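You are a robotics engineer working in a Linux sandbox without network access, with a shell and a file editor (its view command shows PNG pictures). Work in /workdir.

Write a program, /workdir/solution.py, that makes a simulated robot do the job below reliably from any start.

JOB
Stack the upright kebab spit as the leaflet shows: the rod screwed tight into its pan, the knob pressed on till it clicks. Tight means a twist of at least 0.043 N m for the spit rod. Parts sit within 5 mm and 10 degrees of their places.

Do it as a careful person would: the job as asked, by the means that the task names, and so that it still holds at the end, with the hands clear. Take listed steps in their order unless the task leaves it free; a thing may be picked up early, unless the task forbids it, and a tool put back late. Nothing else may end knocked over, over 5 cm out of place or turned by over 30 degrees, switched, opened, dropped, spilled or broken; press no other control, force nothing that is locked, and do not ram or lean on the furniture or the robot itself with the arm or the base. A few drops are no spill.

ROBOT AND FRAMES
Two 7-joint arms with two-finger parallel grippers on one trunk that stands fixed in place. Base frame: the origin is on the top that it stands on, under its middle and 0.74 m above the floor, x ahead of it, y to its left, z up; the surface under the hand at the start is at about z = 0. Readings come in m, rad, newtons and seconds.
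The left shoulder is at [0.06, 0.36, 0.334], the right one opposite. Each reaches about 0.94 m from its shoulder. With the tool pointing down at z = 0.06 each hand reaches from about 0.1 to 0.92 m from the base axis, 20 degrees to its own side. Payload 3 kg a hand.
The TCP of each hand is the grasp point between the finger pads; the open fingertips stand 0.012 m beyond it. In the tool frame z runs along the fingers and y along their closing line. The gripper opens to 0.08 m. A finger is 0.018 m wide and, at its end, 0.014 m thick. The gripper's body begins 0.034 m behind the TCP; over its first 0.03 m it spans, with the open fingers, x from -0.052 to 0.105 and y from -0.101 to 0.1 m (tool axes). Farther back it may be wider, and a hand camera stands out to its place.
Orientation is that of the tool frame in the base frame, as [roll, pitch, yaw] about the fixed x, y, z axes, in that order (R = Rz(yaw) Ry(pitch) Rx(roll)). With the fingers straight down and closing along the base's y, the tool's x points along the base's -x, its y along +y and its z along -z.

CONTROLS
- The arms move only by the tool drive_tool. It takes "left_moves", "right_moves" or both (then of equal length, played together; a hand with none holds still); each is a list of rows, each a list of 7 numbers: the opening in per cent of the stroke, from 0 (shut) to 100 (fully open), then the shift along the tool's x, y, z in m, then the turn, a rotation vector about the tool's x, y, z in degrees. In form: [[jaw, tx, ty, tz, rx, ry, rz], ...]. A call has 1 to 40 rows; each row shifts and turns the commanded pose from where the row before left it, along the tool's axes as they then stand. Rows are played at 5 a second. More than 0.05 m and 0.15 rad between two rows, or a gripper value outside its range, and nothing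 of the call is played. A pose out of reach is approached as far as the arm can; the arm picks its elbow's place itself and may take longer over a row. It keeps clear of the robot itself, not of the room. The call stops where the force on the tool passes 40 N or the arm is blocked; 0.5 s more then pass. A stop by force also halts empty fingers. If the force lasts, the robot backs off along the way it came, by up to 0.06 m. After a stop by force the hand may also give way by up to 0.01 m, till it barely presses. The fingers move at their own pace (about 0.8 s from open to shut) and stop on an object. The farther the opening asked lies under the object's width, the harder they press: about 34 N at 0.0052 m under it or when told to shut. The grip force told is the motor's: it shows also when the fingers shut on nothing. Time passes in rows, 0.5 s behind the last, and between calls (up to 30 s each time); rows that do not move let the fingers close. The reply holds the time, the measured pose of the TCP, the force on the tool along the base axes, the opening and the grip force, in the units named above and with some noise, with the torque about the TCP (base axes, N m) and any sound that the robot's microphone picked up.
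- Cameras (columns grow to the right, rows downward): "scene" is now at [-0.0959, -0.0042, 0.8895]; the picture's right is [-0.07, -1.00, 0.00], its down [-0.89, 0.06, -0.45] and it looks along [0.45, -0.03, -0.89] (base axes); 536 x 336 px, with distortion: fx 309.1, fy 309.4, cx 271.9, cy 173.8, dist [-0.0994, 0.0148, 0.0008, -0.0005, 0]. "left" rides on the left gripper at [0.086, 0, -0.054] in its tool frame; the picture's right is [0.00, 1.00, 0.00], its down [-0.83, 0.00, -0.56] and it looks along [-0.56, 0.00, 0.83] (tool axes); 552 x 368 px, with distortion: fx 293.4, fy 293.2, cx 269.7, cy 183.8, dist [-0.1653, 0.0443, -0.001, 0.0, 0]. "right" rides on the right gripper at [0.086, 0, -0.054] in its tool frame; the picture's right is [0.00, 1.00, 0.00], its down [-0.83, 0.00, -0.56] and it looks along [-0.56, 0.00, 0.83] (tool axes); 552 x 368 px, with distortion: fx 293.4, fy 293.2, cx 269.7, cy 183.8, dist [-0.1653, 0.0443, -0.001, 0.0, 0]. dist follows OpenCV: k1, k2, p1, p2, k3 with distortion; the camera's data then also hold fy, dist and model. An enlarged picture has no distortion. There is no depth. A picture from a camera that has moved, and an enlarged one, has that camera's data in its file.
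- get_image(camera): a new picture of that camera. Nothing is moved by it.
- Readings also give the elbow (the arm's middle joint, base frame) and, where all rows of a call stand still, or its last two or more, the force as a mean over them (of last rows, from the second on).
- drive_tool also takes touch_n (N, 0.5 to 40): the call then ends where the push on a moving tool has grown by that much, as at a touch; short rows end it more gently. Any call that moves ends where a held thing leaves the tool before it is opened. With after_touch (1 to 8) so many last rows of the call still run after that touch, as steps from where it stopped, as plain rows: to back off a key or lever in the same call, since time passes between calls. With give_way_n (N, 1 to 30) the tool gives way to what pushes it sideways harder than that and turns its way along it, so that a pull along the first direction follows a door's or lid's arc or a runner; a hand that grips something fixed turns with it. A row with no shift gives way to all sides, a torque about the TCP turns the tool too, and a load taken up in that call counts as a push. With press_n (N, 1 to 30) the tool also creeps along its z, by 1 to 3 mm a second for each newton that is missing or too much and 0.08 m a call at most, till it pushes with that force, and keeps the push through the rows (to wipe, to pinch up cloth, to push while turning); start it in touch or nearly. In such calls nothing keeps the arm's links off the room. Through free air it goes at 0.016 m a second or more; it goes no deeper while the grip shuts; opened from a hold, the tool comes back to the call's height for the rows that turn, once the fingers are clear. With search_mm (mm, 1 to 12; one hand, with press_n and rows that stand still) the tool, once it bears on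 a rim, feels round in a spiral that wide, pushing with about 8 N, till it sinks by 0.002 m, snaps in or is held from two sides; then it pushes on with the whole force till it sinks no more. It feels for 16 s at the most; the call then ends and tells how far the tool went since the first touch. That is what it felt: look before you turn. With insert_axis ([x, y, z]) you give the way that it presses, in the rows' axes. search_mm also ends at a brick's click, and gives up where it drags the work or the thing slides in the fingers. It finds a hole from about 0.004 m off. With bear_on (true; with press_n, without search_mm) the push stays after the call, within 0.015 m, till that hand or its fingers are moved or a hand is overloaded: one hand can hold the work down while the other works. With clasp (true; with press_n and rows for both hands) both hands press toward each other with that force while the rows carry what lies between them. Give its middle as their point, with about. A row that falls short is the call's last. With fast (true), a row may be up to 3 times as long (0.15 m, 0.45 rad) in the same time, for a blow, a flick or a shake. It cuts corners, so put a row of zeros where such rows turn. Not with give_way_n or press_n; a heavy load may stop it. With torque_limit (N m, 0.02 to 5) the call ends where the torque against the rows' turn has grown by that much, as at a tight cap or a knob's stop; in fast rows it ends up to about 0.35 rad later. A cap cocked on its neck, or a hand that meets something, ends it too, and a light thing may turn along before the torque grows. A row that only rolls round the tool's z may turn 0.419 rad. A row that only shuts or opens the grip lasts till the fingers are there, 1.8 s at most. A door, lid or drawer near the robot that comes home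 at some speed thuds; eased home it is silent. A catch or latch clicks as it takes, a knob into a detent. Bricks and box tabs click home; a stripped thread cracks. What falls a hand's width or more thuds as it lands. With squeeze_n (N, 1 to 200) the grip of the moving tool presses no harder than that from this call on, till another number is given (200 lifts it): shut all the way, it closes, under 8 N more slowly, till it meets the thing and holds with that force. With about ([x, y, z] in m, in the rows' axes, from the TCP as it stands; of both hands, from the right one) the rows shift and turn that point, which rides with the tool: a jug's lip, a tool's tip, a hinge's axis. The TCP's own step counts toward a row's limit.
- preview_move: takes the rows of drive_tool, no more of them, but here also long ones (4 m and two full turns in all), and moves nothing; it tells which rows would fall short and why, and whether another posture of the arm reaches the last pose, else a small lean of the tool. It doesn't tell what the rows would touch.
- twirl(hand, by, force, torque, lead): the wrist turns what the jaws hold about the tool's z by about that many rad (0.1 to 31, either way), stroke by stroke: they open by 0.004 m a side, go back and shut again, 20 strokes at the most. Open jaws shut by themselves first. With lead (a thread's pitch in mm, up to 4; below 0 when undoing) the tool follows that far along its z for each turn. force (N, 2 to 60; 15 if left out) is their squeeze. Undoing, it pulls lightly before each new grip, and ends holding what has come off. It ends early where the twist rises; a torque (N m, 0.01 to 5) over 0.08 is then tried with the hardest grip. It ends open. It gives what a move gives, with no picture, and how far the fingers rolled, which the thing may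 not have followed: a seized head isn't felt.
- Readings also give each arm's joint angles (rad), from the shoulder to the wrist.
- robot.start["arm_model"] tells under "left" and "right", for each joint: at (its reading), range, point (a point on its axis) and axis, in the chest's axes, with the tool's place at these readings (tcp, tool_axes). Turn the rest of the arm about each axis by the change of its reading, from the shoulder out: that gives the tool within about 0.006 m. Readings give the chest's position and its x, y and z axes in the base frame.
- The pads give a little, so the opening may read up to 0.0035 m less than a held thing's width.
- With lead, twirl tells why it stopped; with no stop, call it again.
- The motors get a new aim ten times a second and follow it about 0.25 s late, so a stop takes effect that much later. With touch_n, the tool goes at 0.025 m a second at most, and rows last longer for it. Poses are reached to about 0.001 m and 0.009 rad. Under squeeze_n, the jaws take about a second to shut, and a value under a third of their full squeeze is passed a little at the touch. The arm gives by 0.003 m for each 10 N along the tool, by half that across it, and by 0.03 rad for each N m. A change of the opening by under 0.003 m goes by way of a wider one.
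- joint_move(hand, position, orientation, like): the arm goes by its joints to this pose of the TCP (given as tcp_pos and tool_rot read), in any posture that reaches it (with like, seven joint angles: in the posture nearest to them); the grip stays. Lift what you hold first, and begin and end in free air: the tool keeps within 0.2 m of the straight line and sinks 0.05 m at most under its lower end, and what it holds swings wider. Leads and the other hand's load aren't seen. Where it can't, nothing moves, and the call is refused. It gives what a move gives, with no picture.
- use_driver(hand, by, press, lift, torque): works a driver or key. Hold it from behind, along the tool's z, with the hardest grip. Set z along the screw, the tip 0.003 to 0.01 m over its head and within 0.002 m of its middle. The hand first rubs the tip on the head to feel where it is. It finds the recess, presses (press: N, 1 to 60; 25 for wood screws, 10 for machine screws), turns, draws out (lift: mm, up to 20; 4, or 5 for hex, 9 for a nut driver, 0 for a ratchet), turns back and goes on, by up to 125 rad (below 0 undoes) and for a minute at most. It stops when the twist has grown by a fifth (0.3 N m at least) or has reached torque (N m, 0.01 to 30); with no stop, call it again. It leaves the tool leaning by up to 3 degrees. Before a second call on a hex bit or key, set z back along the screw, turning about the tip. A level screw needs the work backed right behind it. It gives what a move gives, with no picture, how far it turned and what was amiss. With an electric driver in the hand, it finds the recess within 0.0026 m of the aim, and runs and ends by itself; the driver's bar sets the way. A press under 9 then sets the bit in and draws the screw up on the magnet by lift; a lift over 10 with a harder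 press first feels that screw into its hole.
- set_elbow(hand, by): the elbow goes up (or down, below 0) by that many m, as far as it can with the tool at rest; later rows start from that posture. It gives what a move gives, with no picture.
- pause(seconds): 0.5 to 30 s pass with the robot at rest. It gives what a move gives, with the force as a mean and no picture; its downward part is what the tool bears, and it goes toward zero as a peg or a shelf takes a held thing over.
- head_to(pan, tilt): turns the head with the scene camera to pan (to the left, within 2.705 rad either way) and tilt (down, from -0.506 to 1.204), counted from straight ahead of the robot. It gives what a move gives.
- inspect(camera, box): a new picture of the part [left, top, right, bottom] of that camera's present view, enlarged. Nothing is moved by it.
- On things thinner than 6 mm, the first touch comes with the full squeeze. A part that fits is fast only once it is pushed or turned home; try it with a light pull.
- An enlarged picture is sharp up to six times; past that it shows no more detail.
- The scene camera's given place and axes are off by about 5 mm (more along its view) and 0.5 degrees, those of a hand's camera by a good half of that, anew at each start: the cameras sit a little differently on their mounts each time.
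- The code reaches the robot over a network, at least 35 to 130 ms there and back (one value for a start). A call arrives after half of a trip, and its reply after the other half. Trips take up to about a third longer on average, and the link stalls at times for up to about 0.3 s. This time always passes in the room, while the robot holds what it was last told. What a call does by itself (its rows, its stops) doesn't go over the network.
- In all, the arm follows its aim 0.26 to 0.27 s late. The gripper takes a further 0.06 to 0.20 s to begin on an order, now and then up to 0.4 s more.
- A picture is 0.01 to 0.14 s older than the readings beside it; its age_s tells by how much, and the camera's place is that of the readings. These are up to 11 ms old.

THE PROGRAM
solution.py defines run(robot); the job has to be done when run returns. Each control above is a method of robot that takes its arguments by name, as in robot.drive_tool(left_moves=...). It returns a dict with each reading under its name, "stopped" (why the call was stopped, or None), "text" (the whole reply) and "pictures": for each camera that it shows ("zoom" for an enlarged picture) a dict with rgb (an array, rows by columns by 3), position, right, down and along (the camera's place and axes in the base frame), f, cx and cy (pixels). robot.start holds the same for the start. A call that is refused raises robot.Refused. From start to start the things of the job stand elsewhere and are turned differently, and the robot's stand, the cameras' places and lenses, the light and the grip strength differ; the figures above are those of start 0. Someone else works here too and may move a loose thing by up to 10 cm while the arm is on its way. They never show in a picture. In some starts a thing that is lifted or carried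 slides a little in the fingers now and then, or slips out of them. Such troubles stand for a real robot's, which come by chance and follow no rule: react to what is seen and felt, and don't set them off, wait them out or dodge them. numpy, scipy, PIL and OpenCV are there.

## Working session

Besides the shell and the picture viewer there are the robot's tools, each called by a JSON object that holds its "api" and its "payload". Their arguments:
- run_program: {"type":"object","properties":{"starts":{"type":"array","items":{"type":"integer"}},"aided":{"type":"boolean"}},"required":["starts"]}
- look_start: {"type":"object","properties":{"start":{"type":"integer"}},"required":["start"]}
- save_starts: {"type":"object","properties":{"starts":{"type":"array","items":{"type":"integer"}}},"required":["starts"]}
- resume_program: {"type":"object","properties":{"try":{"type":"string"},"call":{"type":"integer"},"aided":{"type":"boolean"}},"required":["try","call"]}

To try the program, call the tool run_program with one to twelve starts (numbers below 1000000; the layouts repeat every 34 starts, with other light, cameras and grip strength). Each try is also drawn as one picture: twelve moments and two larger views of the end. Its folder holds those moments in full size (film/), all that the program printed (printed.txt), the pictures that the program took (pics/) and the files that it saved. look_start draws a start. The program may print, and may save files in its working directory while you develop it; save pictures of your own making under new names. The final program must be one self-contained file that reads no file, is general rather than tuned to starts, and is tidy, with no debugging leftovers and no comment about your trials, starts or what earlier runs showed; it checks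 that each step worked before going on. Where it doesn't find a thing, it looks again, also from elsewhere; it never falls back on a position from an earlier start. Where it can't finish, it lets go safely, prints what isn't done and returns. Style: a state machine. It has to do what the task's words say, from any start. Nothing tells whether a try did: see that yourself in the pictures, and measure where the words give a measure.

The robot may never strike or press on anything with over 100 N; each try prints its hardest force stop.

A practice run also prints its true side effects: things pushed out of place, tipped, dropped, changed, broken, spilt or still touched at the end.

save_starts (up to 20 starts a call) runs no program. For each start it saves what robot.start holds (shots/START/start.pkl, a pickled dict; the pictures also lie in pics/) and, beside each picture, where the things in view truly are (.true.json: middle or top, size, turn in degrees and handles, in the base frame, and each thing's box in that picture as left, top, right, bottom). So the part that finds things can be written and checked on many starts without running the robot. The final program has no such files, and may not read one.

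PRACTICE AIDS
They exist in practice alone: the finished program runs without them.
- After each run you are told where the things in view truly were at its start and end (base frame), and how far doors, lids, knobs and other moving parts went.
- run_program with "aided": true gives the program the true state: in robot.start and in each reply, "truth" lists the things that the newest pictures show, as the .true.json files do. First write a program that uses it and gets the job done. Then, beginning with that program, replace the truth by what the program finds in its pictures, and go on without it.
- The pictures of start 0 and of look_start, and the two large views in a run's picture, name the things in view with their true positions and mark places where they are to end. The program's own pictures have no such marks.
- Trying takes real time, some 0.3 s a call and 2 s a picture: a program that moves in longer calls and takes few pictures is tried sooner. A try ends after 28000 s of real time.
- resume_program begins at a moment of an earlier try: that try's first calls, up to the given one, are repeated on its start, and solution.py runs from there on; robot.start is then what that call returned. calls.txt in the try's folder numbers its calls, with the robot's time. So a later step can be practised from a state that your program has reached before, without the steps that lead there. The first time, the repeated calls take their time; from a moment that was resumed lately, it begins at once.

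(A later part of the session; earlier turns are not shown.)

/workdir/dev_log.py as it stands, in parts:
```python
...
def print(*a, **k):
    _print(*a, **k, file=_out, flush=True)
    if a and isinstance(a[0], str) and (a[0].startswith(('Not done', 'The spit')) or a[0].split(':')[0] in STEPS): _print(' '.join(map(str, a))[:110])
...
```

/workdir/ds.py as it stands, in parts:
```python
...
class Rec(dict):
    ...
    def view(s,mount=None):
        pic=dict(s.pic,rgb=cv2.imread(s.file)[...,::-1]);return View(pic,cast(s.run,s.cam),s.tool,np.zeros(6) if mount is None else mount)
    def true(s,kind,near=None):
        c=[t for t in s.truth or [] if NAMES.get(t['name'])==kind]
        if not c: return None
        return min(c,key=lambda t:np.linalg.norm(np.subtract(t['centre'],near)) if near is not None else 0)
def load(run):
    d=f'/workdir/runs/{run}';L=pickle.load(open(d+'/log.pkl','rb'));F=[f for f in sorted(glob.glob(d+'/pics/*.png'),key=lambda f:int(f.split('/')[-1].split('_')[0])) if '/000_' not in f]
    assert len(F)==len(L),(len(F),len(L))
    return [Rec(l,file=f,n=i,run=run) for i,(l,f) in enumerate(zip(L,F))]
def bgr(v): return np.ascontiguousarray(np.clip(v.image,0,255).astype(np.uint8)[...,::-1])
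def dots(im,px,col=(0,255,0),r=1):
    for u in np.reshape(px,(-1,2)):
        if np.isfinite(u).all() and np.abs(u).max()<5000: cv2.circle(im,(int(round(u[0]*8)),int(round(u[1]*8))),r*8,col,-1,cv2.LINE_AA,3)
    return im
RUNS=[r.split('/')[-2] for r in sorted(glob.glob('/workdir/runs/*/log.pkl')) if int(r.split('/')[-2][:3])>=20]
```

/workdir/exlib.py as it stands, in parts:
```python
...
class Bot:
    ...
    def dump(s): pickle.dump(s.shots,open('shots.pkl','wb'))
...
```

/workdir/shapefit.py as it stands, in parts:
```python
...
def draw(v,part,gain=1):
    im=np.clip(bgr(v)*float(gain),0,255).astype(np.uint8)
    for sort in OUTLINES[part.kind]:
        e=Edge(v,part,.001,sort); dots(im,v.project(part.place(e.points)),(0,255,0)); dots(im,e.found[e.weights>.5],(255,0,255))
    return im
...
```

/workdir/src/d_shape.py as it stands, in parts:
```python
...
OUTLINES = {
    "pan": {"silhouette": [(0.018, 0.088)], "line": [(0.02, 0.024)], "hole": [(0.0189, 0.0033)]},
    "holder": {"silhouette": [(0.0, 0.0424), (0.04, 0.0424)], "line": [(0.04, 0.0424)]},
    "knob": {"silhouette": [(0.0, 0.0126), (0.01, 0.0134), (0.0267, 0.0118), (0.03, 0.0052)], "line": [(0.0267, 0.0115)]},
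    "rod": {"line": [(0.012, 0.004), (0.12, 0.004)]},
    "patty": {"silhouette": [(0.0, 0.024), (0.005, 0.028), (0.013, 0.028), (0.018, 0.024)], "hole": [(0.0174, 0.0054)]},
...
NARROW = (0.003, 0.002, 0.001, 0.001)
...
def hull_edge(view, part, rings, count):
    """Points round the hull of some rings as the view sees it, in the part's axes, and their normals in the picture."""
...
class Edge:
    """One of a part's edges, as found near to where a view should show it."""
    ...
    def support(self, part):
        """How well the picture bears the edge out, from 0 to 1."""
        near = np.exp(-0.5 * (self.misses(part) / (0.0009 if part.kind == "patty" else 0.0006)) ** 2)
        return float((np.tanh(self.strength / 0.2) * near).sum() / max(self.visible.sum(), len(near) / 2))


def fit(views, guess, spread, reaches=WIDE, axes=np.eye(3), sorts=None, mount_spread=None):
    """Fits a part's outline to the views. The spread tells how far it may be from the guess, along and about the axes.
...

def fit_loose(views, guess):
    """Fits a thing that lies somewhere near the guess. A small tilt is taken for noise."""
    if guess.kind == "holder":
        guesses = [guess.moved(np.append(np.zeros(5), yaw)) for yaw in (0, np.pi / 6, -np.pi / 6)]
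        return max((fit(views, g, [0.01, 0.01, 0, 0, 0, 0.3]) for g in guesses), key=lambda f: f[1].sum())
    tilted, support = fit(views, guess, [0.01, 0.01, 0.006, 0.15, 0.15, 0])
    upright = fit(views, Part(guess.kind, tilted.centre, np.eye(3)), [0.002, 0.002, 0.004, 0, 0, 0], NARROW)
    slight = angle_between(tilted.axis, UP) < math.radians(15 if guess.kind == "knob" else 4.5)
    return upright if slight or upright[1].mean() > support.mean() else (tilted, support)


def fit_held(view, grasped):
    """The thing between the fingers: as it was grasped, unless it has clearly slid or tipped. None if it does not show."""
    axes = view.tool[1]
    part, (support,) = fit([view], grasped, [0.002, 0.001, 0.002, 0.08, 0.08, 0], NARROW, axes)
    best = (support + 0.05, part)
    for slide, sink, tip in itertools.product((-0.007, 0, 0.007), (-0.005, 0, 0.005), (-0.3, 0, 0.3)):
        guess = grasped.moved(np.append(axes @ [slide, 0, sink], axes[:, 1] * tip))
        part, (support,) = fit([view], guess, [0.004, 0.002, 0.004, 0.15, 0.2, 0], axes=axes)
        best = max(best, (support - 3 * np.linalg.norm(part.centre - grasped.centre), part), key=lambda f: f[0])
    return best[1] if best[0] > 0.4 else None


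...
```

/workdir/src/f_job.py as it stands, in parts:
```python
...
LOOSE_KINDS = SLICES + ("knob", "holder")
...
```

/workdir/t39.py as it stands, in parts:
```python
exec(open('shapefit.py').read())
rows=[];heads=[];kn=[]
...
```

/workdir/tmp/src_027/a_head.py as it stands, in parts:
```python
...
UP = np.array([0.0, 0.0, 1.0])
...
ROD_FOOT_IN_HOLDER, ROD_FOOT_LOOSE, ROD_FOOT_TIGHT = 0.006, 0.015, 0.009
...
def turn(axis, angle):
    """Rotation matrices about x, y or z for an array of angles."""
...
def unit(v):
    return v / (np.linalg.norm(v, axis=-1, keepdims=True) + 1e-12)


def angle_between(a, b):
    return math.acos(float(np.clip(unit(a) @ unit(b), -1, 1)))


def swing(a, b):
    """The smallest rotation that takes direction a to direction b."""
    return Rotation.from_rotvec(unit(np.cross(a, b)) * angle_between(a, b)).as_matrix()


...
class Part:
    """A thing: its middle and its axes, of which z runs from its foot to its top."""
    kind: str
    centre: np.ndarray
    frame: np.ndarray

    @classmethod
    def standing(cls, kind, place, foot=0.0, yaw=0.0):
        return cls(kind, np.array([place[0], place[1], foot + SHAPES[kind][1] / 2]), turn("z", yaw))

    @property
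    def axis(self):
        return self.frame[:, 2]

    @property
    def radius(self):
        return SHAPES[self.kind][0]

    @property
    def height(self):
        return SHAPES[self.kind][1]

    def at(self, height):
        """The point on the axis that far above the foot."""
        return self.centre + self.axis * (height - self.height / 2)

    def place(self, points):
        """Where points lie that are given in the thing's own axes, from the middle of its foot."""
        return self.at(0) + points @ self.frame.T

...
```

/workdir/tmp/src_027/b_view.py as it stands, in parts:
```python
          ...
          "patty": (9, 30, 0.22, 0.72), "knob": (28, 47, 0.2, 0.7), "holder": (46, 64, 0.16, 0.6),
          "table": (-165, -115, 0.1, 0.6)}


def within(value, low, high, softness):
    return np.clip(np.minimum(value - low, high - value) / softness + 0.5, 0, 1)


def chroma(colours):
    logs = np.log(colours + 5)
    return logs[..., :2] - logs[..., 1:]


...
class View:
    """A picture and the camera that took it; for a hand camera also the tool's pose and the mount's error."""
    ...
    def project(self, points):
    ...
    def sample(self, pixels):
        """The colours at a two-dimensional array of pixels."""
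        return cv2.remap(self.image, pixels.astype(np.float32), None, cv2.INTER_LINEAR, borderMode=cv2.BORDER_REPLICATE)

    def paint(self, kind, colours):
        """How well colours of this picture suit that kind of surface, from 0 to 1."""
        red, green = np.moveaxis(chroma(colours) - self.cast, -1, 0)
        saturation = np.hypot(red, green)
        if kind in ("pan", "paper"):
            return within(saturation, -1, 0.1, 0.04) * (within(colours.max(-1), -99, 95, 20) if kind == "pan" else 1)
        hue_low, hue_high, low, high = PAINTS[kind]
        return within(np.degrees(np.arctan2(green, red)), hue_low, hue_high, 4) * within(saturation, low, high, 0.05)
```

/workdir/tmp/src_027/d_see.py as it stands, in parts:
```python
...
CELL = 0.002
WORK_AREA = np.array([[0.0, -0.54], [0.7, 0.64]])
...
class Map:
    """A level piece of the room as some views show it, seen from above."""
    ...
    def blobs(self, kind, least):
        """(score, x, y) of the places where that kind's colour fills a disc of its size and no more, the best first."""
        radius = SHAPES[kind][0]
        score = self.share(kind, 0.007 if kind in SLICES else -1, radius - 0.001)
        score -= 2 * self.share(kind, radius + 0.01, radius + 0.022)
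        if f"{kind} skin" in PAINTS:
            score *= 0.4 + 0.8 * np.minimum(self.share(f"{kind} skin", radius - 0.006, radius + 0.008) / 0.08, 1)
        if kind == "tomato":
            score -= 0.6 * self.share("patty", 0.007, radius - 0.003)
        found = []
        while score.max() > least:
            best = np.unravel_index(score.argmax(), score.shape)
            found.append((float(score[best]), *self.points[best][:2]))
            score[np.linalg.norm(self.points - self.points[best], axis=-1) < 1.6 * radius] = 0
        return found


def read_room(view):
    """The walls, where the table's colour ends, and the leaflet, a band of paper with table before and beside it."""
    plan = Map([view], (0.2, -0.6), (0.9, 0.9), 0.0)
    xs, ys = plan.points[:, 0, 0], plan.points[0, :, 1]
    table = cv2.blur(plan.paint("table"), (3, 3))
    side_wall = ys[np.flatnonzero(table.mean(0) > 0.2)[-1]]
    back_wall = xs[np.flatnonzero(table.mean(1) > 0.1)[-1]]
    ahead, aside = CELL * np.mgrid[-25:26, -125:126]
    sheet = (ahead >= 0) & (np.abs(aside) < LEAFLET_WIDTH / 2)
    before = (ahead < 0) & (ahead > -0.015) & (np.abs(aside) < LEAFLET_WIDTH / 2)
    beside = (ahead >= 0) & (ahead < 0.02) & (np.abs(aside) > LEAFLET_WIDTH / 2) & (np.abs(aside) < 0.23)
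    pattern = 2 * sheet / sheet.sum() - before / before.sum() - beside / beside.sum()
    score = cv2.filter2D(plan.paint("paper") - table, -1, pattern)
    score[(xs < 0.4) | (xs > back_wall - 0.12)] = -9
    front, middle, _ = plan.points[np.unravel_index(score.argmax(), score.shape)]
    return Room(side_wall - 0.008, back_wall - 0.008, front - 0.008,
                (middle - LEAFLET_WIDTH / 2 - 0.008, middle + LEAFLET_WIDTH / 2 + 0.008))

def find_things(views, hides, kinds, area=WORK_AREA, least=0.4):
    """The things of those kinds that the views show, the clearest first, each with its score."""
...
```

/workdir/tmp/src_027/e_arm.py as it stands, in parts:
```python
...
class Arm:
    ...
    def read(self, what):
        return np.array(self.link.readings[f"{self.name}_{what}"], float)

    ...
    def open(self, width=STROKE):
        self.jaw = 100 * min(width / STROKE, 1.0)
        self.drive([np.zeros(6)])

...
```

View /workdir/tmp/a.png

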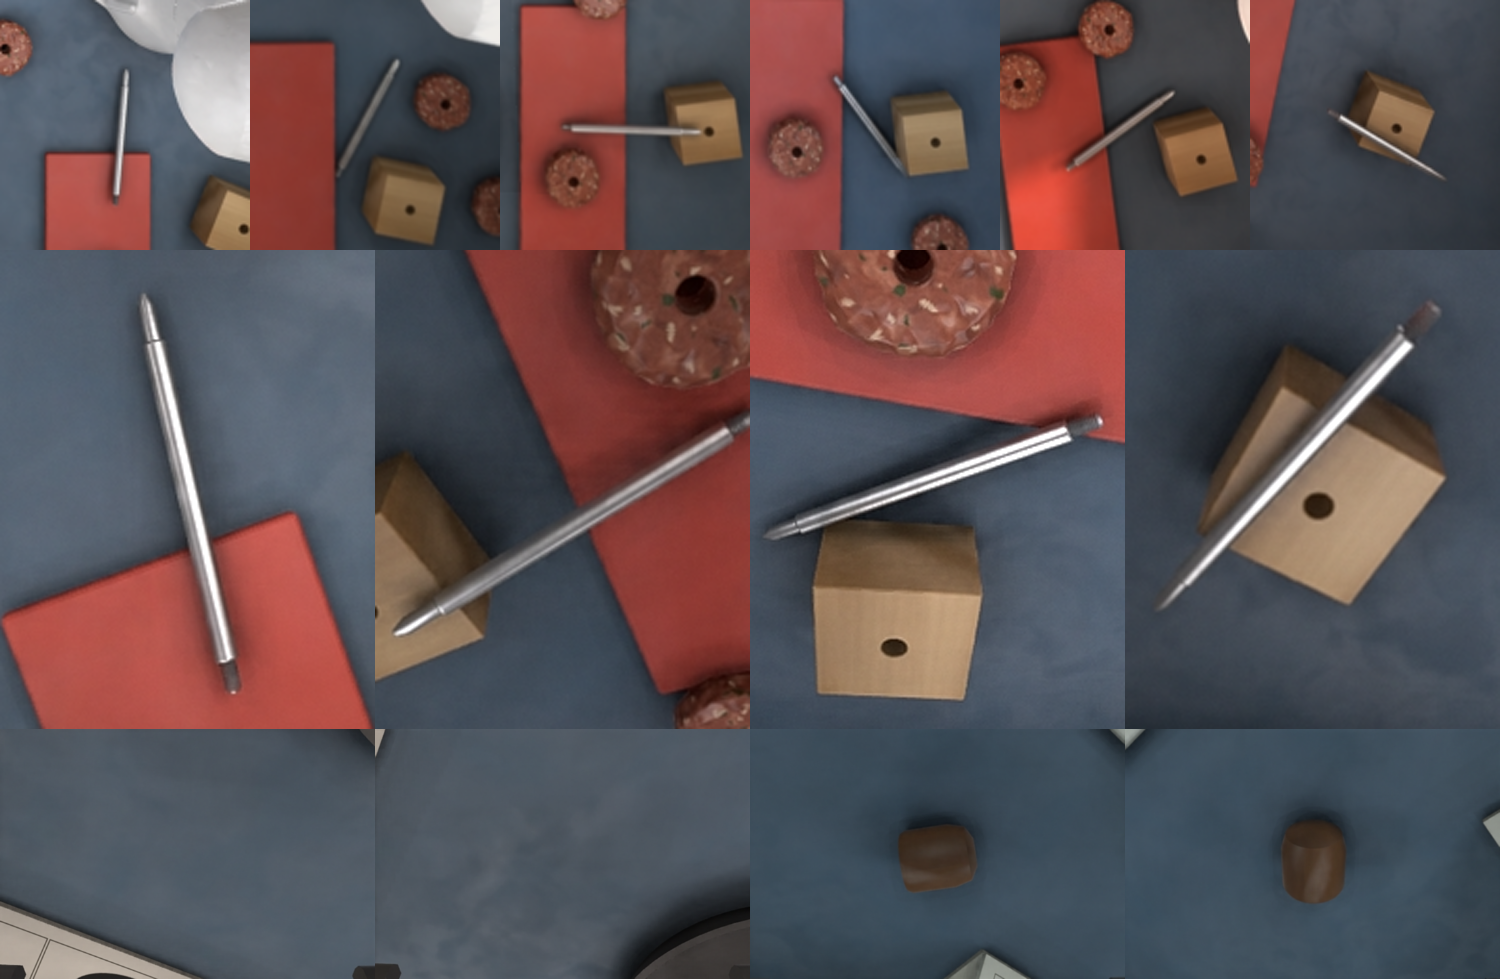

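```bash
cd /workdir && cat > rodlib.py <<'EOF'
def lightness_over(middle, left, right):
    return np.clip((middle - np.maximum(left, right)) / (0.25 * middle + 1), 0, 1)

def fallen_rod(self):
    """(score, rod) for the clearest straight line that is lighter than both its sides."""
    grey = self.colours.min(-1).astype(np.float32)
    cells = np.moveaxis(np.mgrid[-26:27, -26:27], 0, -1)
    found = []
    for yaw in np.radians(np.arange(0, 180, 4)):
        frame = turn("z", yaw) @ turn("y", np.pi / 2)
        aside = np.round(0.009 / CELL * frame[:2, 1]).astype(int)
        ridge = lightness_over(grey, np.roll(grey, aside, (0, 1)), np.roll(grey, -aside, (0, 1))) * self.seen
        line = (np.abs(cells @ frame[:2, 1]) < 0.8) & (np.abs(cells @ frame[:2, 2]) < 26)
        score = cv2.filter2D(ridge, -1, line / line.sum())
        found.append((float(score.max()), Part("rod", self.points[np.unravel_index(score.argmax(), score.shape)], frame)))
    return max(found, key=lambda f: f[0])
Map.fallen_rod = fallen_rod
EOF
cat > t40.py <<'EOF'
exec(open('shapefit.py').read()); exec(open('rodlib.py').read())
for run in [r for r in RUNS if r[:3] in('028','027')]:
    R=load(run); room=read_room(R[0].view()); out=run[9:]
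    S=[list(g) for k,g in itertools.groupby(R,lambda r:r.state=='survey') if k]
    h=np.array(next(r.true('holder') for r in R if r.true('holder'))['centre'])
    for G in S[:2]:
        t0=time.time(); s,p=Map([r.view() for r in G if r.control=='inspect'],*WORK_AREA,.014,room.hides).fallen_rod()
        t=next((r.true('rod') for r in G if r.true('rod')),None)
        out+=f" | {s:.2f} {p.centre[:2].round(3)} true {t and t['centre']}"
    for r in [r for r in R if r.state=='lying' and r.kind=='rod']+[r for r in R if r.state=='examine' and r.kind=='rod'][:1]:
        c=np.array(r.true('rod')['centre']); s,p=Map([r.view(r.mount)],c[:2]-.16,c[:2]+.16,.014,room.hides).fallen_rod(); out+=f" | {r.state} {s:.2f} {((p.centre-c)[:2]*1000).round()}"
    print(re.sub(' +',' ',out))
print(time.time()-t0)
EOF
python3 t40.py
```

```text
41 | 1.00 [ 0.298 -0.444] true [0.314, 0.339, 0.075] | examine 0.56 [-18. 98.]
42 | 1.00 [ 0.302 -0.442] true [0.278, 0.285, 0.075] | examine 0.52 [-156. 68.]
43 | 1.00 [ 0.272 -0.244] true [0.345, 0.519, 0.075] | 1.00 [ 0.272 -0.244] true [0.345, 0.519, 0.075] | examine 0.65 [ 56. -88.]
44 | 1.00 [0.28 0.222] true [0.243, 0.322, 0.075] | 1.00 [0.28 0.222] true [0.243, 0.322, 0.075] | examine 1.00 [ 44. -88.]
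45 | 1.00 [ 0.274 -0.348] true [0.413, 0.409, 0.075] | examine 0.69 [-28. 156.]
46 | 1.00 [ 0.266 -0.344] true [0.254, 0.387, 0.075] | examine 0.82 [ 34. -54.]
47 | 1.00 [ 0.286 -0.458] true [0.432, 0.288, 0.075] | examine 0.88 [-160. -62.]
48 | 0.94 [ 0.33 -0.504] true [0.351, 0.329, 0.075] | examine 0.50 [50. 78.]
49 | 0.94 [ 0.542 -0.466] true [0.298, 0.417, 0.075] | 1.00 [0.212 0.296] true [0.216, 0.302, 0.01] | lying 1.00 [-8. 2.] | lying 1.00 [-6. 0.] | examine 0.66 [-38. 154.]
50 | 1.00 [ 0.316 -0.408] true [0.391, 0.347, 0.075] | 1.00 [ 0.316 -0.408] true [0.314, 0.319, 0.004] | lying 1.00 [6. 0.] | lying 1.00 [-4. 4.] | examine 0.71 [36. 94.]
51 | 0.96 [ 0.326 -0.512] true [0.349, 0.31, 0.075] | 1.00 [0.352 0.22 ] true [0.351, 0.233, 0.03] | lying 1.00 [-14. 12.] | lying 1.00 [ 2. -8.] | examine 0.48 [44. 86.]
52 | 1.00 [ 0.31 -0.454] true [0.361, 0.317, 0.075] | 1.00 [ 0.31 -0.454] true [0.363, 0.262, 0.008] | lying 1.00 [-4. -6.] | lying 0.96 [-12. -8.] | examine 0.49 [30. 92.]
53 | 1.00 [ 0.33 -0.456] true [0.3, 0.31, 0.075] | 1.00 [ 0.328 -0.456] true [0.284, 0.237, 0.01] | lying 1.00 [-6. 10.] | lying 1.00 [ 6. -6.] | examine 0.74 [ -8. 150.]
68 | 1.00 [ 0.31 -0.448] true [0.411, 0.33, 0.075] | 1.00 [0.44 0.322] true [0.426, 0.319, 0.044] | lying 1.00 [-6. 10.] | lying 1.00 [-20. -20.] | examine 0.73 [-22. 156.]
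1.6900315284729004
```

```bash
cd /workdir && cat > rodlib.py <<'EOF'
def stands_out(middle, left, right):
    return np.clip((middle - np.maximum(left, right)) / (0.3 * middle + 1), 0, 1)

def fallen_rod(self):
    """(score, rod) for the clearest grey line of the rod's length that is lighter than both its sides."""
    grey, steel = cv2.blur(self.colours.min(-1).astype(np.float32), (2, 2)), self.paint("rod")
    cells = CELL * np.moveaxis(np.mgrid[-55:56, -55:56], 0, -1)
    found = []
    for yaw in np.radians(np.arange(0, 180, 4)):
        frame = turn("z", yaw) @ turn("y", np.pi / 2)
        aside = np.round(0.009 / CELL * frame[:2, 1]).astype(int)
        ridge = steel * stands_out(grey, np.roll(grey, aside, (0, 1)), np.roll(grey, -aside, (0, 1)))
        along, line = np.abs(cells @ frame[:2, 2]), np.abs(cells @ frame[:2, 1]) < 0.0016
        on, beyond = line & (along < 0.052), line & (along > 0.085) & (along < 0.11)
        score = cv2.filter2D(ridge, -1, on / on.sum() - beyond / beyond.sum())
        found.append((float(score.max()), Part("rod", self.points[np.unravel_index(score.argmax(), score.shape)], frame)))
    return max(found, key=lambda f: f[0])
Map.fallen_rod = fallen_rod
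_paint=View.paint
def paint(self,kind,colours):
    if kind!='rod': return _paint(self,kind,colours)
    return within(np.linalg.norm(chroma(colours)-self.cast,axis=-1),-1,0.2,0.08)
View.paint=paint
EOF
python3 t40.py; python3 - <<'EOF'
exec(open('/workdir/shapefit.py').read())
R=load('027_start41'); S=[r.view() for r in R[1:7] if r.state=='survey']
m=Map(S,(0.1,-.54),(.6,-.3),.014); a=cv2.resize(np.clip(m.colours,0,255).astype(np.uint8)[...,::-1],None,fx=2,fy=2)
R=load('027_start44'); S=[r.view() for r in R[1:7] if r.state=='survey']
m=Map(S,(0.1,.1),(.6,.44),.014); b=cv2.resize(np.clip(m.colours,0,255).astype(np.uint8)[...,::-1],None,fx=2,fy=2)
cv2.imwrite('/workdir/tmp/a.png',np.hstack([a,b]))
EOF
```

```text
41 | 0.85 [ 0.384 -0.444] true [0.314, 0.339, 0.075] | examine 0.42 [-22. 154.]
42 | 0.83 [ 0.32 -0.504] true [0.278, 0.285, 0.075] | examine 0.46 [-156. 66.]
43 | 1.00 [ 0.218 -0.3 ] true [0.345, 0.519, 0.075] | 1.00 [ 0.218 -0.3 ] true [0.345, 0.519, 0.075] | examine 0.55 [ 56. -88.]
44 | 0.80 [ 0.326 -0.456] true [0.243, 0.322, 0.075] | 0.80 [ 0.34 -0.456] true [0.243, 0.322, 0.075] | examine 0.32 [28. 30.]
45 | 0.80 [ 0.452 -0.422] true [0.413, 0.409, 0.075] | examine 0.56 [-28. 156.]
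46 | 0.81 [ 0.3 -0.342] true [0.254, 0.387, 0.075] | examine 0.30 [-72. 72.]
47 | 0.79 [ 0.322 -0.458] true [0.432, 0.288, 0.075] | examine 0.52 [18. 96.]
48 | 0.90 [ 0.328 -0.502] true [0.351, 0.329, 0.075] | examine 0.38 [50. 80.]
49 | 0.92 [ 0.344 -0.522] true [0.298, 0.417, 0.075] | 1.00 [0.222 0.296] true [0.216, 0.302, 0.01] | lying 1.00 [8. 2.] | lying 1.00 [4. 0.] | examine 0.61 [-38. 154.]
50 | 0.91 [ 0.34 -0.408] true [0.391, 0.347, 0.075] | 1.00 [0.29 0.316] true [0.314, 0.319, 0.004] | lying 1.00 [4. 4.] | lying 1.00 [-2. 4.] | examine 0.44 [34. 94.]
51 | 0.91 [ 0.328 -0.512] true [0.349, 0.31, 0.075] | 1.00 [0.352 0.224] true [0.351, 0.233, 0.03] | lying 1.00 [-12. 10.] | lying 1.00 [ 4. -12.] | examine 0.41 [48. 90.]
52 | 0.81 [ 0.322 -0.454] true [0.361, 0.317, 0.075] | 1.00 [0.358 0.252] true [0.363, 0.262, 0.008] | lying 1.00 [-4. -4.] | lying 0.95 [-12. -8.] | examine 0.43 [ 42. 158.]
53 | 0.91 [ 0.338 -0.456] true [0.3, 0.31, 0.075] | 1.00 [0.284 0.234] true [0.284, 0.237, 0.01] | lying 1.00 [ 4. -6.] | lying 0.99 [ 6. -6.] | examine 0.58 [ -8. 152.]
68 | 0.89 [ 0.336 -0.508] true [0.411, 0.33, 0.075] | 1.00 [0.442 0.324] true [0.426, 0.319, 0.044] | lying 1.00 [-2. 16.] | lying 1.00 [-14. -10.] | examine 0.55 [-22. 148.]
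3.3239095211029053
```

View /workdir/tmp/a.png

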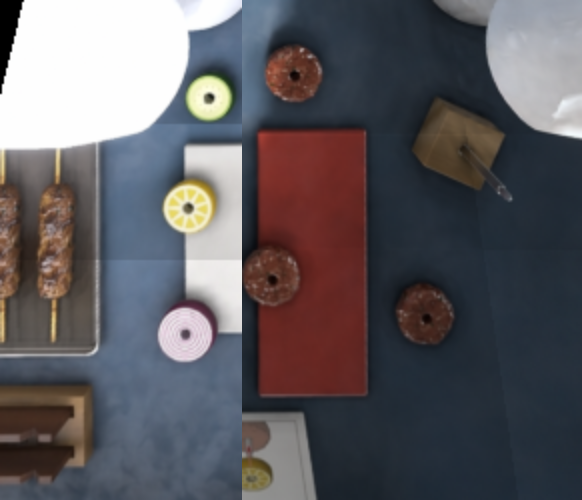

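```bash
cd /workdir && cat >> rodlib.py <<'EOF'
OUTLINES["rod"] = {"line": [(0.011, 0.004), (0.121, 0.004)], "thread": [(0.0, 0.0028), (0.011, 0.0028)],
                   "tip": [(0.121, 0.003), (0.131, 0.003), (0.138, 0.0006)]}

def fit_fallen_rod(views, guess):
    """Closes in on the light line that all views show near the guess, and fits the rod to it either way round."""
    random = np.random.default_rng(0)
    ends = np.array([guess.at(0), guess.at(guess.height)]) + random.normal(0, 0.015, (8000, 2, 3))
    for blur in np.geomspace(0.005, 0.0005, 7):
        middles, axes = ends.mean(1), unit(ends[:, 1] - ends[:, 0])
        points = middles[:, None] + axes[:, None] * np.linspace(-0.067, 0.067, 24)[:, None]
        score = 0
        for view in views:
            aside = 0.007 * unit(np.cross(axes, middles - view.position))[:, None]
            score += stands_out(*(view.sample(view.project(points + k * aside)).min(-1) for k in (0, -1, 1))).mean(1)
        best = np.argsort(-score)[:60]
        ends = random.choice(ends[best], 3000) + random.normal(0, blur, (3000, 2, 3))
    middle, axis = middles[best].mean(0), axes[best].mean(0)
    guesses = [Part("rod", middle + shift * unit(axis), swing(UP, way * axis)) for way in (1, -1) for shift in (-0.005, 0, 0.005)]
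    fits = [fit(views, g, [0.002, 0.002, 0.006, 0.04, 0.04, 0], NARROW, g.frame) for g in guesses]
    print('   ', [round(f[1].mean(), 2) for f in fits])
    return max(fits, key=lambda f: f[1].mean())
EOF
cat > t41.py <<'EOF'
exec(open('shapefit.py').read()); exec(open('rodlib.py').read()); ims=[]
for run in [r for r in RUNS if r[:3] in('028',)]:
    R=load(run); L=[r for r in R if r.state=='lying' and r.kind=='rod']; t=L[0].true('rod'); c=np.array(t['centre']); V=[r.view(r.mount) for r in L]
    s,g=Map(V[:1],c[:2]-.16,c[:2]+.16,.014).fallen_rod(); t0=time.time(); p,s=fit_fallen_rod(V,g)
    print(run,s.round(2),((p.centre-c)*1000).round(1),'tilt',round(math.degrees(angle_between(p.axis,UP)),1),t['tilt'],round(time.time()-t0,1),[[round(Edge(v,p,.001,so).support(p),2) for so in OUTLINES['rod']] for v in V])
    im=bgr(V[0]); m=V[0].project(p.centre).astype(int)
    for so in OUTLINES['rod']: dots(im,V[0].project(p.place(hull_edge(V[0],p,OUTLINES['rod'][so],30)[0])),(0,255,0) if so!='tip' else (255,0,255),1)
    ims.append(cv2.resize(cv2.getRectSubPix(im,(260,260),tuple(map(float,m))),(420,420)))
cv2.imwrite('tmp/a.png',np.vstack([np.hstack(ims[:3]),np.hstack(ims[3:])]))
EOF
python3 t41.py
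```

```text
    [np.float64(0.4), np.float64(0.49), np.float64(0.49), np.float64(0.42), np.float64(0.47), np.float64(0.44)]
028_start49 [0.52 0.47] [-0.8  1.8 -1.3] tilt 97.1 96 1.8 [[0.36, 0.78, 0.43], [0.3, 0.68, 0.43]]
    [np.float64(0.45), np.float64(0.51), np.float64(0.46), np.float64(0.47), np.float64(0.47), np.float64(0.44)]
028_start50 [0.54 0.48] [-0.6 -1.5 -0.2] tilt 90.3 90 1.9 [[0.45, 0.72, 0.46], [0.38, 0.47, 0.59]]
    [np.float64(0.41), np.float64(0.51), np.float64(0.53), np.float64(0.48), np.float64(0.53), np.float64(0.47)]
028_start51 [0.56 0.5 ] [ 1.3 -2.1 -0.7] tilt 106.6 73 1.8 [[0.49, 0.65, 0.54], [0.48, 0.41, 0.61]]
    [np.float64(0.39), np.float64(0.57), np.float64(0.57), np.float64(0.55), np.float64(0.51), np.float64(0.38)]
028_start52 [0.54 0.61] [-0.1  0.5  0.5] tilt 94.4 95 2.0 [[0.39, 0.6, 0.63], [0.39, 0.8, 0.63]]
    [np.float64(0.44), np.float64(0.49), np.float64(0.48), np.float64(0.47), np.float64(0.47), np.float64(0.39)]
028_start53 [0.61 0.37] [-0.3 -0.1 -0.5] tilt 97.5 96 2.0 [[0.55, 0.79, 0.49], [0.31, 0.42, 0.38]]
    [np.float64(0.46), np.float64(0.46), np.float64(0.47), np.float64(0.47), np.float64(0.49), np.float64(0.39)]
028_start68 [0.52 0.46] [-2.8 -1.7 -4.9] tilt 91.8 90 2.1 [[0.31, 0.63, 0.61], [0.5, 0.4, 0.47]]
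```

View /workdir/tmp/a.png

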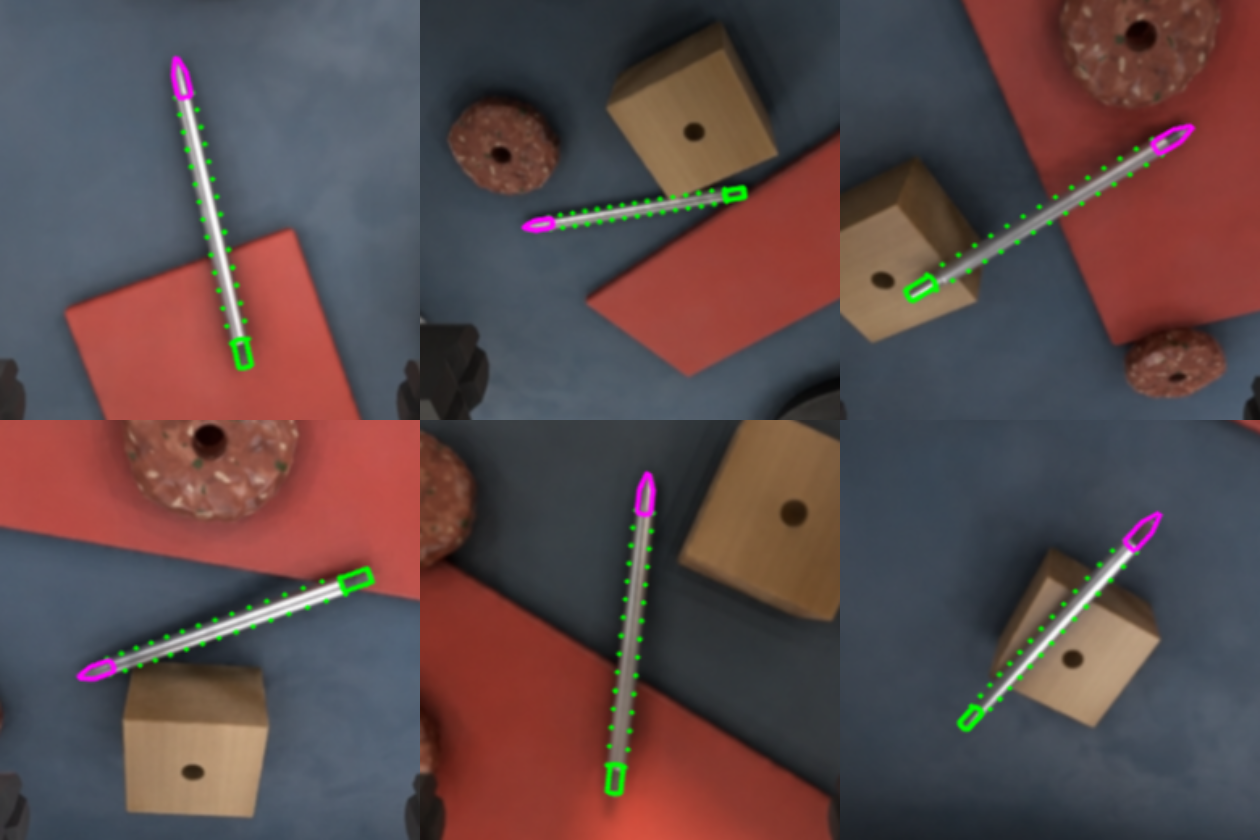

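```bash
cd /workdir && cat > t42.py <<'EOF'
exec(open('shapefit.py').read()); exec(open('rodlib.py').read()); ims=[]; P={}
for run in [r for r in RUNS if r[:3] in('028',)]:
    R=load(run); L=[r for r in R if r.state=='lying' and r.kind=='rod']; t=L[0].true('rod'); c=np.array(t['centre']); V=[r.view(r.mount) for r in L]
    s,g=Map(V[:1],c[:2]-.16,c[:2]+.16,.014).fallen_rod(); p,s=fit_fallen_rod(V,g)
    ax=p.axis*(-1 if run[-2:] in('51','68') else 1); P[run]=(c,ax)
    for v in V:
        side=unit(np.cross(ax,c-v.position)); h,u=np.meshgrid(np.arange(-.08,.08,.000125),np.arange(-.006,.006,.000125)[::1])
        im=v.sample(v.project(c+h[...,None]*ax+u[...,None]*side))[...,::-1].astype(np.uint8).copy()
        for k in(-.069,-.058,.052,.069): cv2.line(im,(int((k+.08)/.000125),0),(int((k+.08)/.000125),8),(0,255,0),1)
        ims.append(cv2.resize(im,(1280,72)))
cv2.imwrite('tmp/a.png',np.vstack(ims)); pickle.dump(P,open('tmp/rods.pkl','wb'))
EOF
python3 t42.py >/dev/null
```

```text
(no output)
```

View /workdir/tmp/a.png

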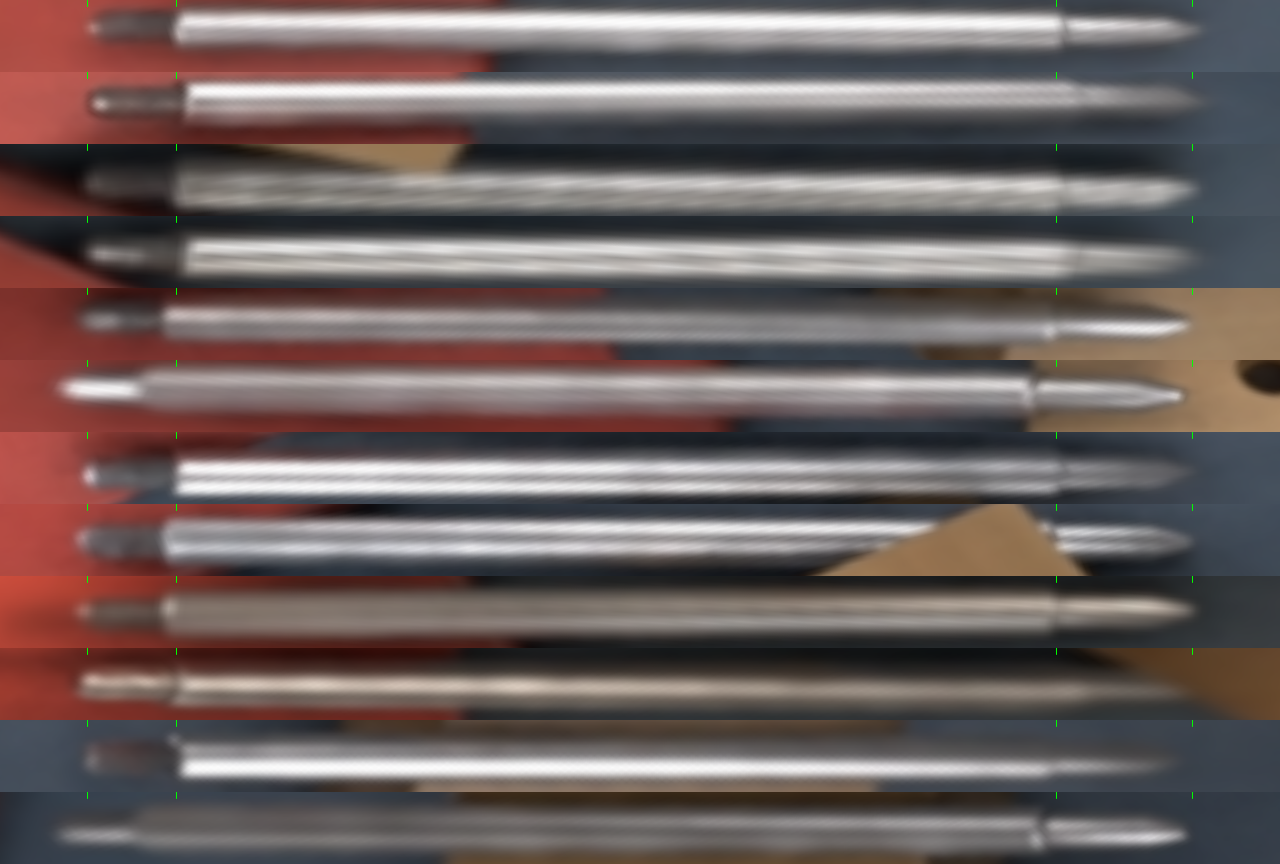

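```bash
cd /workdir && python3 - <<'EOF'
s=open('rodlib.py').read()
s=s[:s.index('OUTLINES["rod"]')]+'''
def fit_fallen_rod(views, guess):
    """Closes in on the light line that all views show near the guess. Its foot is the end with the dark thread."""
    def lightness(view, along, aside):
        across = unit(np.cross(axes, middles - view.position))
        points = (middles + aside * across)[:, None] + axes[:, None] * along[:, None]
        return view.sample(view.project(points)).min(-1)

    random = np.random.default_rng(0)
    ends = np.array([guess.at(0), guess.at(guess.height)]) + random.normal(0, 0.015, (8000, 2, 3))
    stops = np.linspace(-0.07, 0.07, 29)
    for blur in np.geomspace(0.005, 0.0005, 8):
        middles, axes = ends.mean(1), unit(ends[:, 1] - ends[:, 0])
        support = np.array([stands_out(*(lightness(view, stops, aside) for aside in (0, -0.006, 0.006))).mean(1)
                            for view in views])
        best = np.argsort(-support.sum(0))[:60]
        ends = random.choice(ends[best], 3000) + random.normal(0, blur, (3000, 2, 3))
    middles, axes = middles[best].mean(0, keepdims=True), unit(axes[best].mean(0, keepdims=True))
    steps = []
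    for way in (-1, 1):
        along = way * np.arange(0.046, 0.07, 0.0005)
        profiles = np.array([np.mean([lightness(view, along, aside)[0] for aside in (-0.002, 0, 0.002)], 0) for view in views])
        profiles = np.log(uniform_filter1d(profiles, 5, 1) + 10)
        steps.append((profiles[:, :-7] - profiles[:, 7:])[:, :30].max(1))
    print('   ', np.round(steps, 2).tolist())
    return Part("rod", middles[0], swing(UP, axes[0] * np.sign(steps[0].sum() - steps[1].sum()))), support[:, best].mean(1)
'''
open('rodlib.py','w').write(s)
EOF
cat > t41.py <<'EOF'
exec(open('shapefit.py').read()); exec(open('rodlib.py').read()); P=pickle.load(open('tmp/rods.pkl','rb'))
for run in [r for r in RUNS if r[:3] in('028',)]:
    R=load(run); L=[r for r in R if r.state=='lying' and r.kind=='rod']; t=L[0].true('rod'); c=np.array(t['centre']); V=[r.view(r.mount) for r in L]
    s,g=Map(V[:1],c[:2]-.16,c[:2]+.16,.014).fallen_rod(); t0=time.time(); p,s=fit_fallen_rod(V,g); ax=P[run][1]; side=unit(np.cross(UP,ax)); e=(p.centre-c)*1000
    print(run,s.round(2),'along/side/z',np.round([e@ax,e@side,e[2]],1),'tilt',round(math.degrees(angle_between(p.axis,UP)),1),t['tilt'],'dot',(p.axis@ax).round(3),round(time.time()-t0,1))
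EOF
python3 t41.py
```

```text
    [[0.8700000047683716, 0.7400000095367432], [0.20999999344348907, 0.10999999940395355]]
028_start49 [0.95 0.96] along/side/z [ 2.  -1.9 -2.4] tilt 98.5 96 dot 1.0 1.0
    [[0.6600000262260437, 0.7799999713897705], [0.15000000596046448, 0.23999999463558197]]
028_start50 [1. 1.] along/side/z [ 1.5  1.7 -1.7] tilt 93.9 90 dot 0.997 1.4
    [[0.6299999952316284, 0.029999999329447746], [0.07000000029802322, 0.1599999964237213]]
028_start51 [0.97 1.  ] along/side/z [-3.4 -0.2 -1.3] tilt 72.5 73 dot 1.0 1.2
    [[0.9100000262260437, 0.699999988079071], [0.14000000059604645, 0.10999999940395355]]
028_start52 [0.95 0.89] along/side/z [-3.4 -0.2  2.5] tilt 94.5 95 dot 1.0 1.3
    [[0.5199999809265137, 0.30000001192092896], [0.1599999964237213, 0.1599999964237213]]
028_start53 [0.96 0.98] along/side/z [-1.1  0.6  0.3] tilt 98.9 96 dot 1.0 1.3
    [[0.9399999976158142, 0.03999999910593033], [0.1599999964237213, 0.36000001430511475]]
028_start68 [0.96 0.96] along/side/z [ 1.4  2.  -2.5] tilt 94.3 90 dot 0.994 1.3
```

```bash
cd /workdir && python3 - <<'EOF'
def sub(path, old, new, n=1):
    s=open(path).read(); assert s.count(old)==n,(path,old,s.count(old)); open(path,'w').write(s.replace(old,new))
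H='src/a_head.py'
sub(H,'''    def at(self, height):''','''    @property
    def fallen(self):
        return self.axis[2] < 0.5

    @property
    def heading(self):
        """The direction that the top leans to, seen from above."""
        return math.atan2(self.axis[1], self.axis[0])

    def at(self, height):''')
V='src/b_view.py'
sub(V,'''        if kind in ("pan", "paper"):
            return within(saturation, -1, 0.1, 0.04) * (within(colours.max(-1), -99, 95, 20) if kind == "pan" else 1)
''','''        if kind in GREYS:
            most, lightest = GREYS[kind]
            return within(saturation, -1, most, 0.4 * most) * within(colours.max(-1), -99, lightest, 20)
''')
sub(V,'''          "table": (-165, -115, 0.1, 0.6)}
''','''          "table": (-165, -115, 0.1, 0.6)}
# The most saturation and lightness that each kind of grey surface shows.
GREYS = {"pan": (0.1, 95), "paper": (0.1, 300), "rod": (0.2, 300)}
''')
sub(V,'''def chroma(colours):''','''def stands_out(middle, left, right):
    """How clearly a grey value is lighter than those on both its sides, from 0 to 1."""
    return np.clip((middle - np.maximum(left, right)) / (0.3 * middle + 1), 0, 1)


def chroma(colours):''')
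S='src/d_see.py'
sub(S,'''        return found


def read_room''','''        return found

    def fallen_rod(self):
        """(score, rod) for the clearest grey line of the rod's length that is lighter than both its sides."""
        grey, steel = cv2.blur(self.colours.min(-1).astype(np.float32), (2, 2)), self.paint("rod")
        cells = CELL * np.moveaxis(np.mgrid[-55:56, -55:56], 0, -1)
        found = []
        for yaw in np.radians(np.arange(0, 180, 4)):
            frame = turn("z", yaw) @ turn("y", np.pi / 2)
            aside = np.round(0.009 / CELL * frame[:2, 1]).astype(int)
            ridge = steel * stands_out(grey, np.roll(grey, aside, (0, 1)), np.roll(grey, -aside, (0, 1)))
            along, line = np.abs(cells @ frame[:2, 2]), np.abs(cells @ frame[:2, 1]) < 0.0016
            on, beyond = line & (along < 0.052), line & (along > 0.085) & (along < 0.11)
            score = cv2.filter2D(ridge, -1, on / on.sum() - beyond / beyond.sum())
            middle = self.points[np.unravel_index(score.argmax(), score.shape)]
            found.append((float(score.max()), Part("rod", middle, frame)))
        return max(found, key=lambda f: f[0])


def read_room''')
D='src/d_shape.py'
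s=open(D).read()
a=s.index('def fit_loose'); b=s.index('def fit_held(')
s=s[:a]+'''def best_fit(fits):
    return max(fits, key=lambda f: f[1].mean())


def fit_loose(views, guess):
    """Fits a thing that lies somewhere near the guess. Returns it and each view's support."""
    if guess.kind == "rod" and guess.fallen:
        return fit_fallen_rod(views, guess)
    if guess.kind == "rod":
        holders = [Part.standing("holder", guess.centre, yaw=yaw) for yaw in (0, np.pi / 6, -np.pi / 6)]
        holder, support = best_fit(fit(views, g, [0.01, 0.01, 0, 0, 0, 0.3]) for g in holders)
        return Part.standing("rod", holder.centre, ROD_FOOT_IN_HOLDER), support
    fits = [fit_resting(views, guess)]
    if fits[0][1].mean() < 0.75:
        sight = views[0].position - guess.centre
        fits.append(fit_resting(views, Part(guess.kind, guess.centre + sight * 0.018 / sight[2], guess.frame)))
        if guess.kind == "knob":
            frames = turn("z", np.radians(np.arange(0, 360, 30))) @ turn("y", np.pi / 2)
            fits += [fit_resting(views, Part("knob", guess.centre, frame)) for frame in frames]
    return best_fit(fits)


def fit_resting(views, guess):
    """Fits place and tilt, and takes the thing for upright where a tilt is slight or explains nothing."""
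    if guess.fallen:
        return fit(views, guess, [0.01, 0.01, 0.006, 0.05, 0.05, 0.3])
    tilted = fit(views, guess, [0.01, 0.01, 0.006, 0.15, 0.15, 0])
    upright = fit(views, Part(guess.kind, tilted[0].centre, np.eye(3)), [0.002, 0.002, 0.004, 0, 0, 0], NARROW)
    slight = angle_between(tilted[0].axis, UP) < math.radians(15 if guess.kind == "knob" else 4.5)
    return upright if slight else best_fit([upright, tilted])


def fit_fallen_rod(views, guess):
    """Closes in on the light line that all views show near the guess. Its foot is the end with the dark thread."""
    def lightness(view, along, aside):
        across = unit(np.cross(axes, middles - view.position))
        return view.sample(view.project((middles + aside * across)[:, None] + axes[:, None] * along[:, None])).min(-1)

    def darkening(view, way):
        along = way * np.arange(0.046, 0.065, 0.0005)
        profile = np.mean([lightness(view, along, aside)[0] for aside in (-0.002, 0, 0.002)], 0)
        profile = np.log(uniform_filter1d(profile, 5) + 10)
        return (profile[:-7] - profile[7:]).max()

    random = np.random.default_rng(0)
    ends = np.array([guess.at(0), guess.at(guess.height)]) + random.normal(0, 0.015, (8000, 2, 3))
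    stops = np.linspace(-0.07, 0.07, 29)
    for blur in np.geomspace(0.005, 0.0005, 8):
        ends[..., 2] = np.maximum(ends[..., 2], 0.003)
        middles, axes = ends.mean(1), unit(ends[:, 1] - ends[:, 0])
        support = np.array([stands_out(*(lightness(view, stops, aside) for aside in (0, -0.006, 0.006))).mean(1)
                            for view in views])
        best = np.argsort(-support.sum(0))[:60]
        ends = random.choice(ends[best], 3000) + random.normal(0, blur, (3000, 2, 3))
    middles, axes = middles[best].mean(0, keepdims=True), unit(axes[best].mean(0, keepdims=True))
    way = min((1, -1), key=lambda way: sum(darkening(view, way) for view in views))
    return Part("rod", middles[0], swing(UP, way * axes[0])), support[:, best].mean(1)


'''+s[b:]
open(D,'w').write(s)
EOF
cat > t43.py <<'EOF'
exec(open('shapefit.py').read()); ims=[]
R=load('028_start50'); L=[r for r in R if r.state=='lying' and r.kind=='knob']; V=[r.view(r.mount) for r in L]; t=L[0].true('knob'); c=np.array(t['centre'])
T=find_things(V[:1],None,LOOSE_KINDS,c[:2]+[[-.16],[.16]],.25); print([(round(s,2),p.kind,p.centre) for s,p in T]); g=T[0][1]
print('upright',fit_resting(V,g)[1])
for f in turn("z", np.radians(np.arange(0, 360, 30))) @ turn("y", np.pi / 2):
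    p,s=fit_resting(V,Part('knob',g.centre,f)); print(s.round(2),((p.centre-c)*1000).round(1),round(math.degrees(p.heading)),round(math.degrees(angle_between(p.axis,UP))))
t0=time.time(); p,s=fit_loose(V,g); print(time.time()-t0)
cv2.imwrite('tmp/a.png',np.hstack([cv2.resize(draw(v,p,1.8)[100:270,190:360],None,fx=2.5,fy=2.5) for v in V]))
EOF
python3 t43.py
```

```text
[(0.92, 'knob', array([ 0.487, -0.266,  0.015]))]
upright [0.3352 0.5475]
[0.53 0.62] [ 2.1 -1.4  2.4] -32 92
[0.32 0.53] [ 6.  -2.  -3.6] 49 84
[0.32 0.49] [ 2.6 -0.4  6.4] 51 86
[0.38 0.5 ] [0.9 1.1 0.7] 118 92
[0.68 0.85] [0.  0.3 0.7] 140 91
[0.67 0.85] [0.  0.3 0.8] 140 91
[0.65 0.84] [0.  0.3 0.8] 141 91
[0.4 0.3] [ 1.2 -0.8 -3.3] -161 91
[0.38 0.51] [ 1.9 -2.9  5.6] -130 86
[0.33 0.47] [ 2.4 -2.2  1.5] -62 87
[0.54 0.66] [ 3.  -2.5  0.9] -44 89
[0.57 0.67] [ 2.7 -1.8  1.7] -38 90
2.5071487426757812
```

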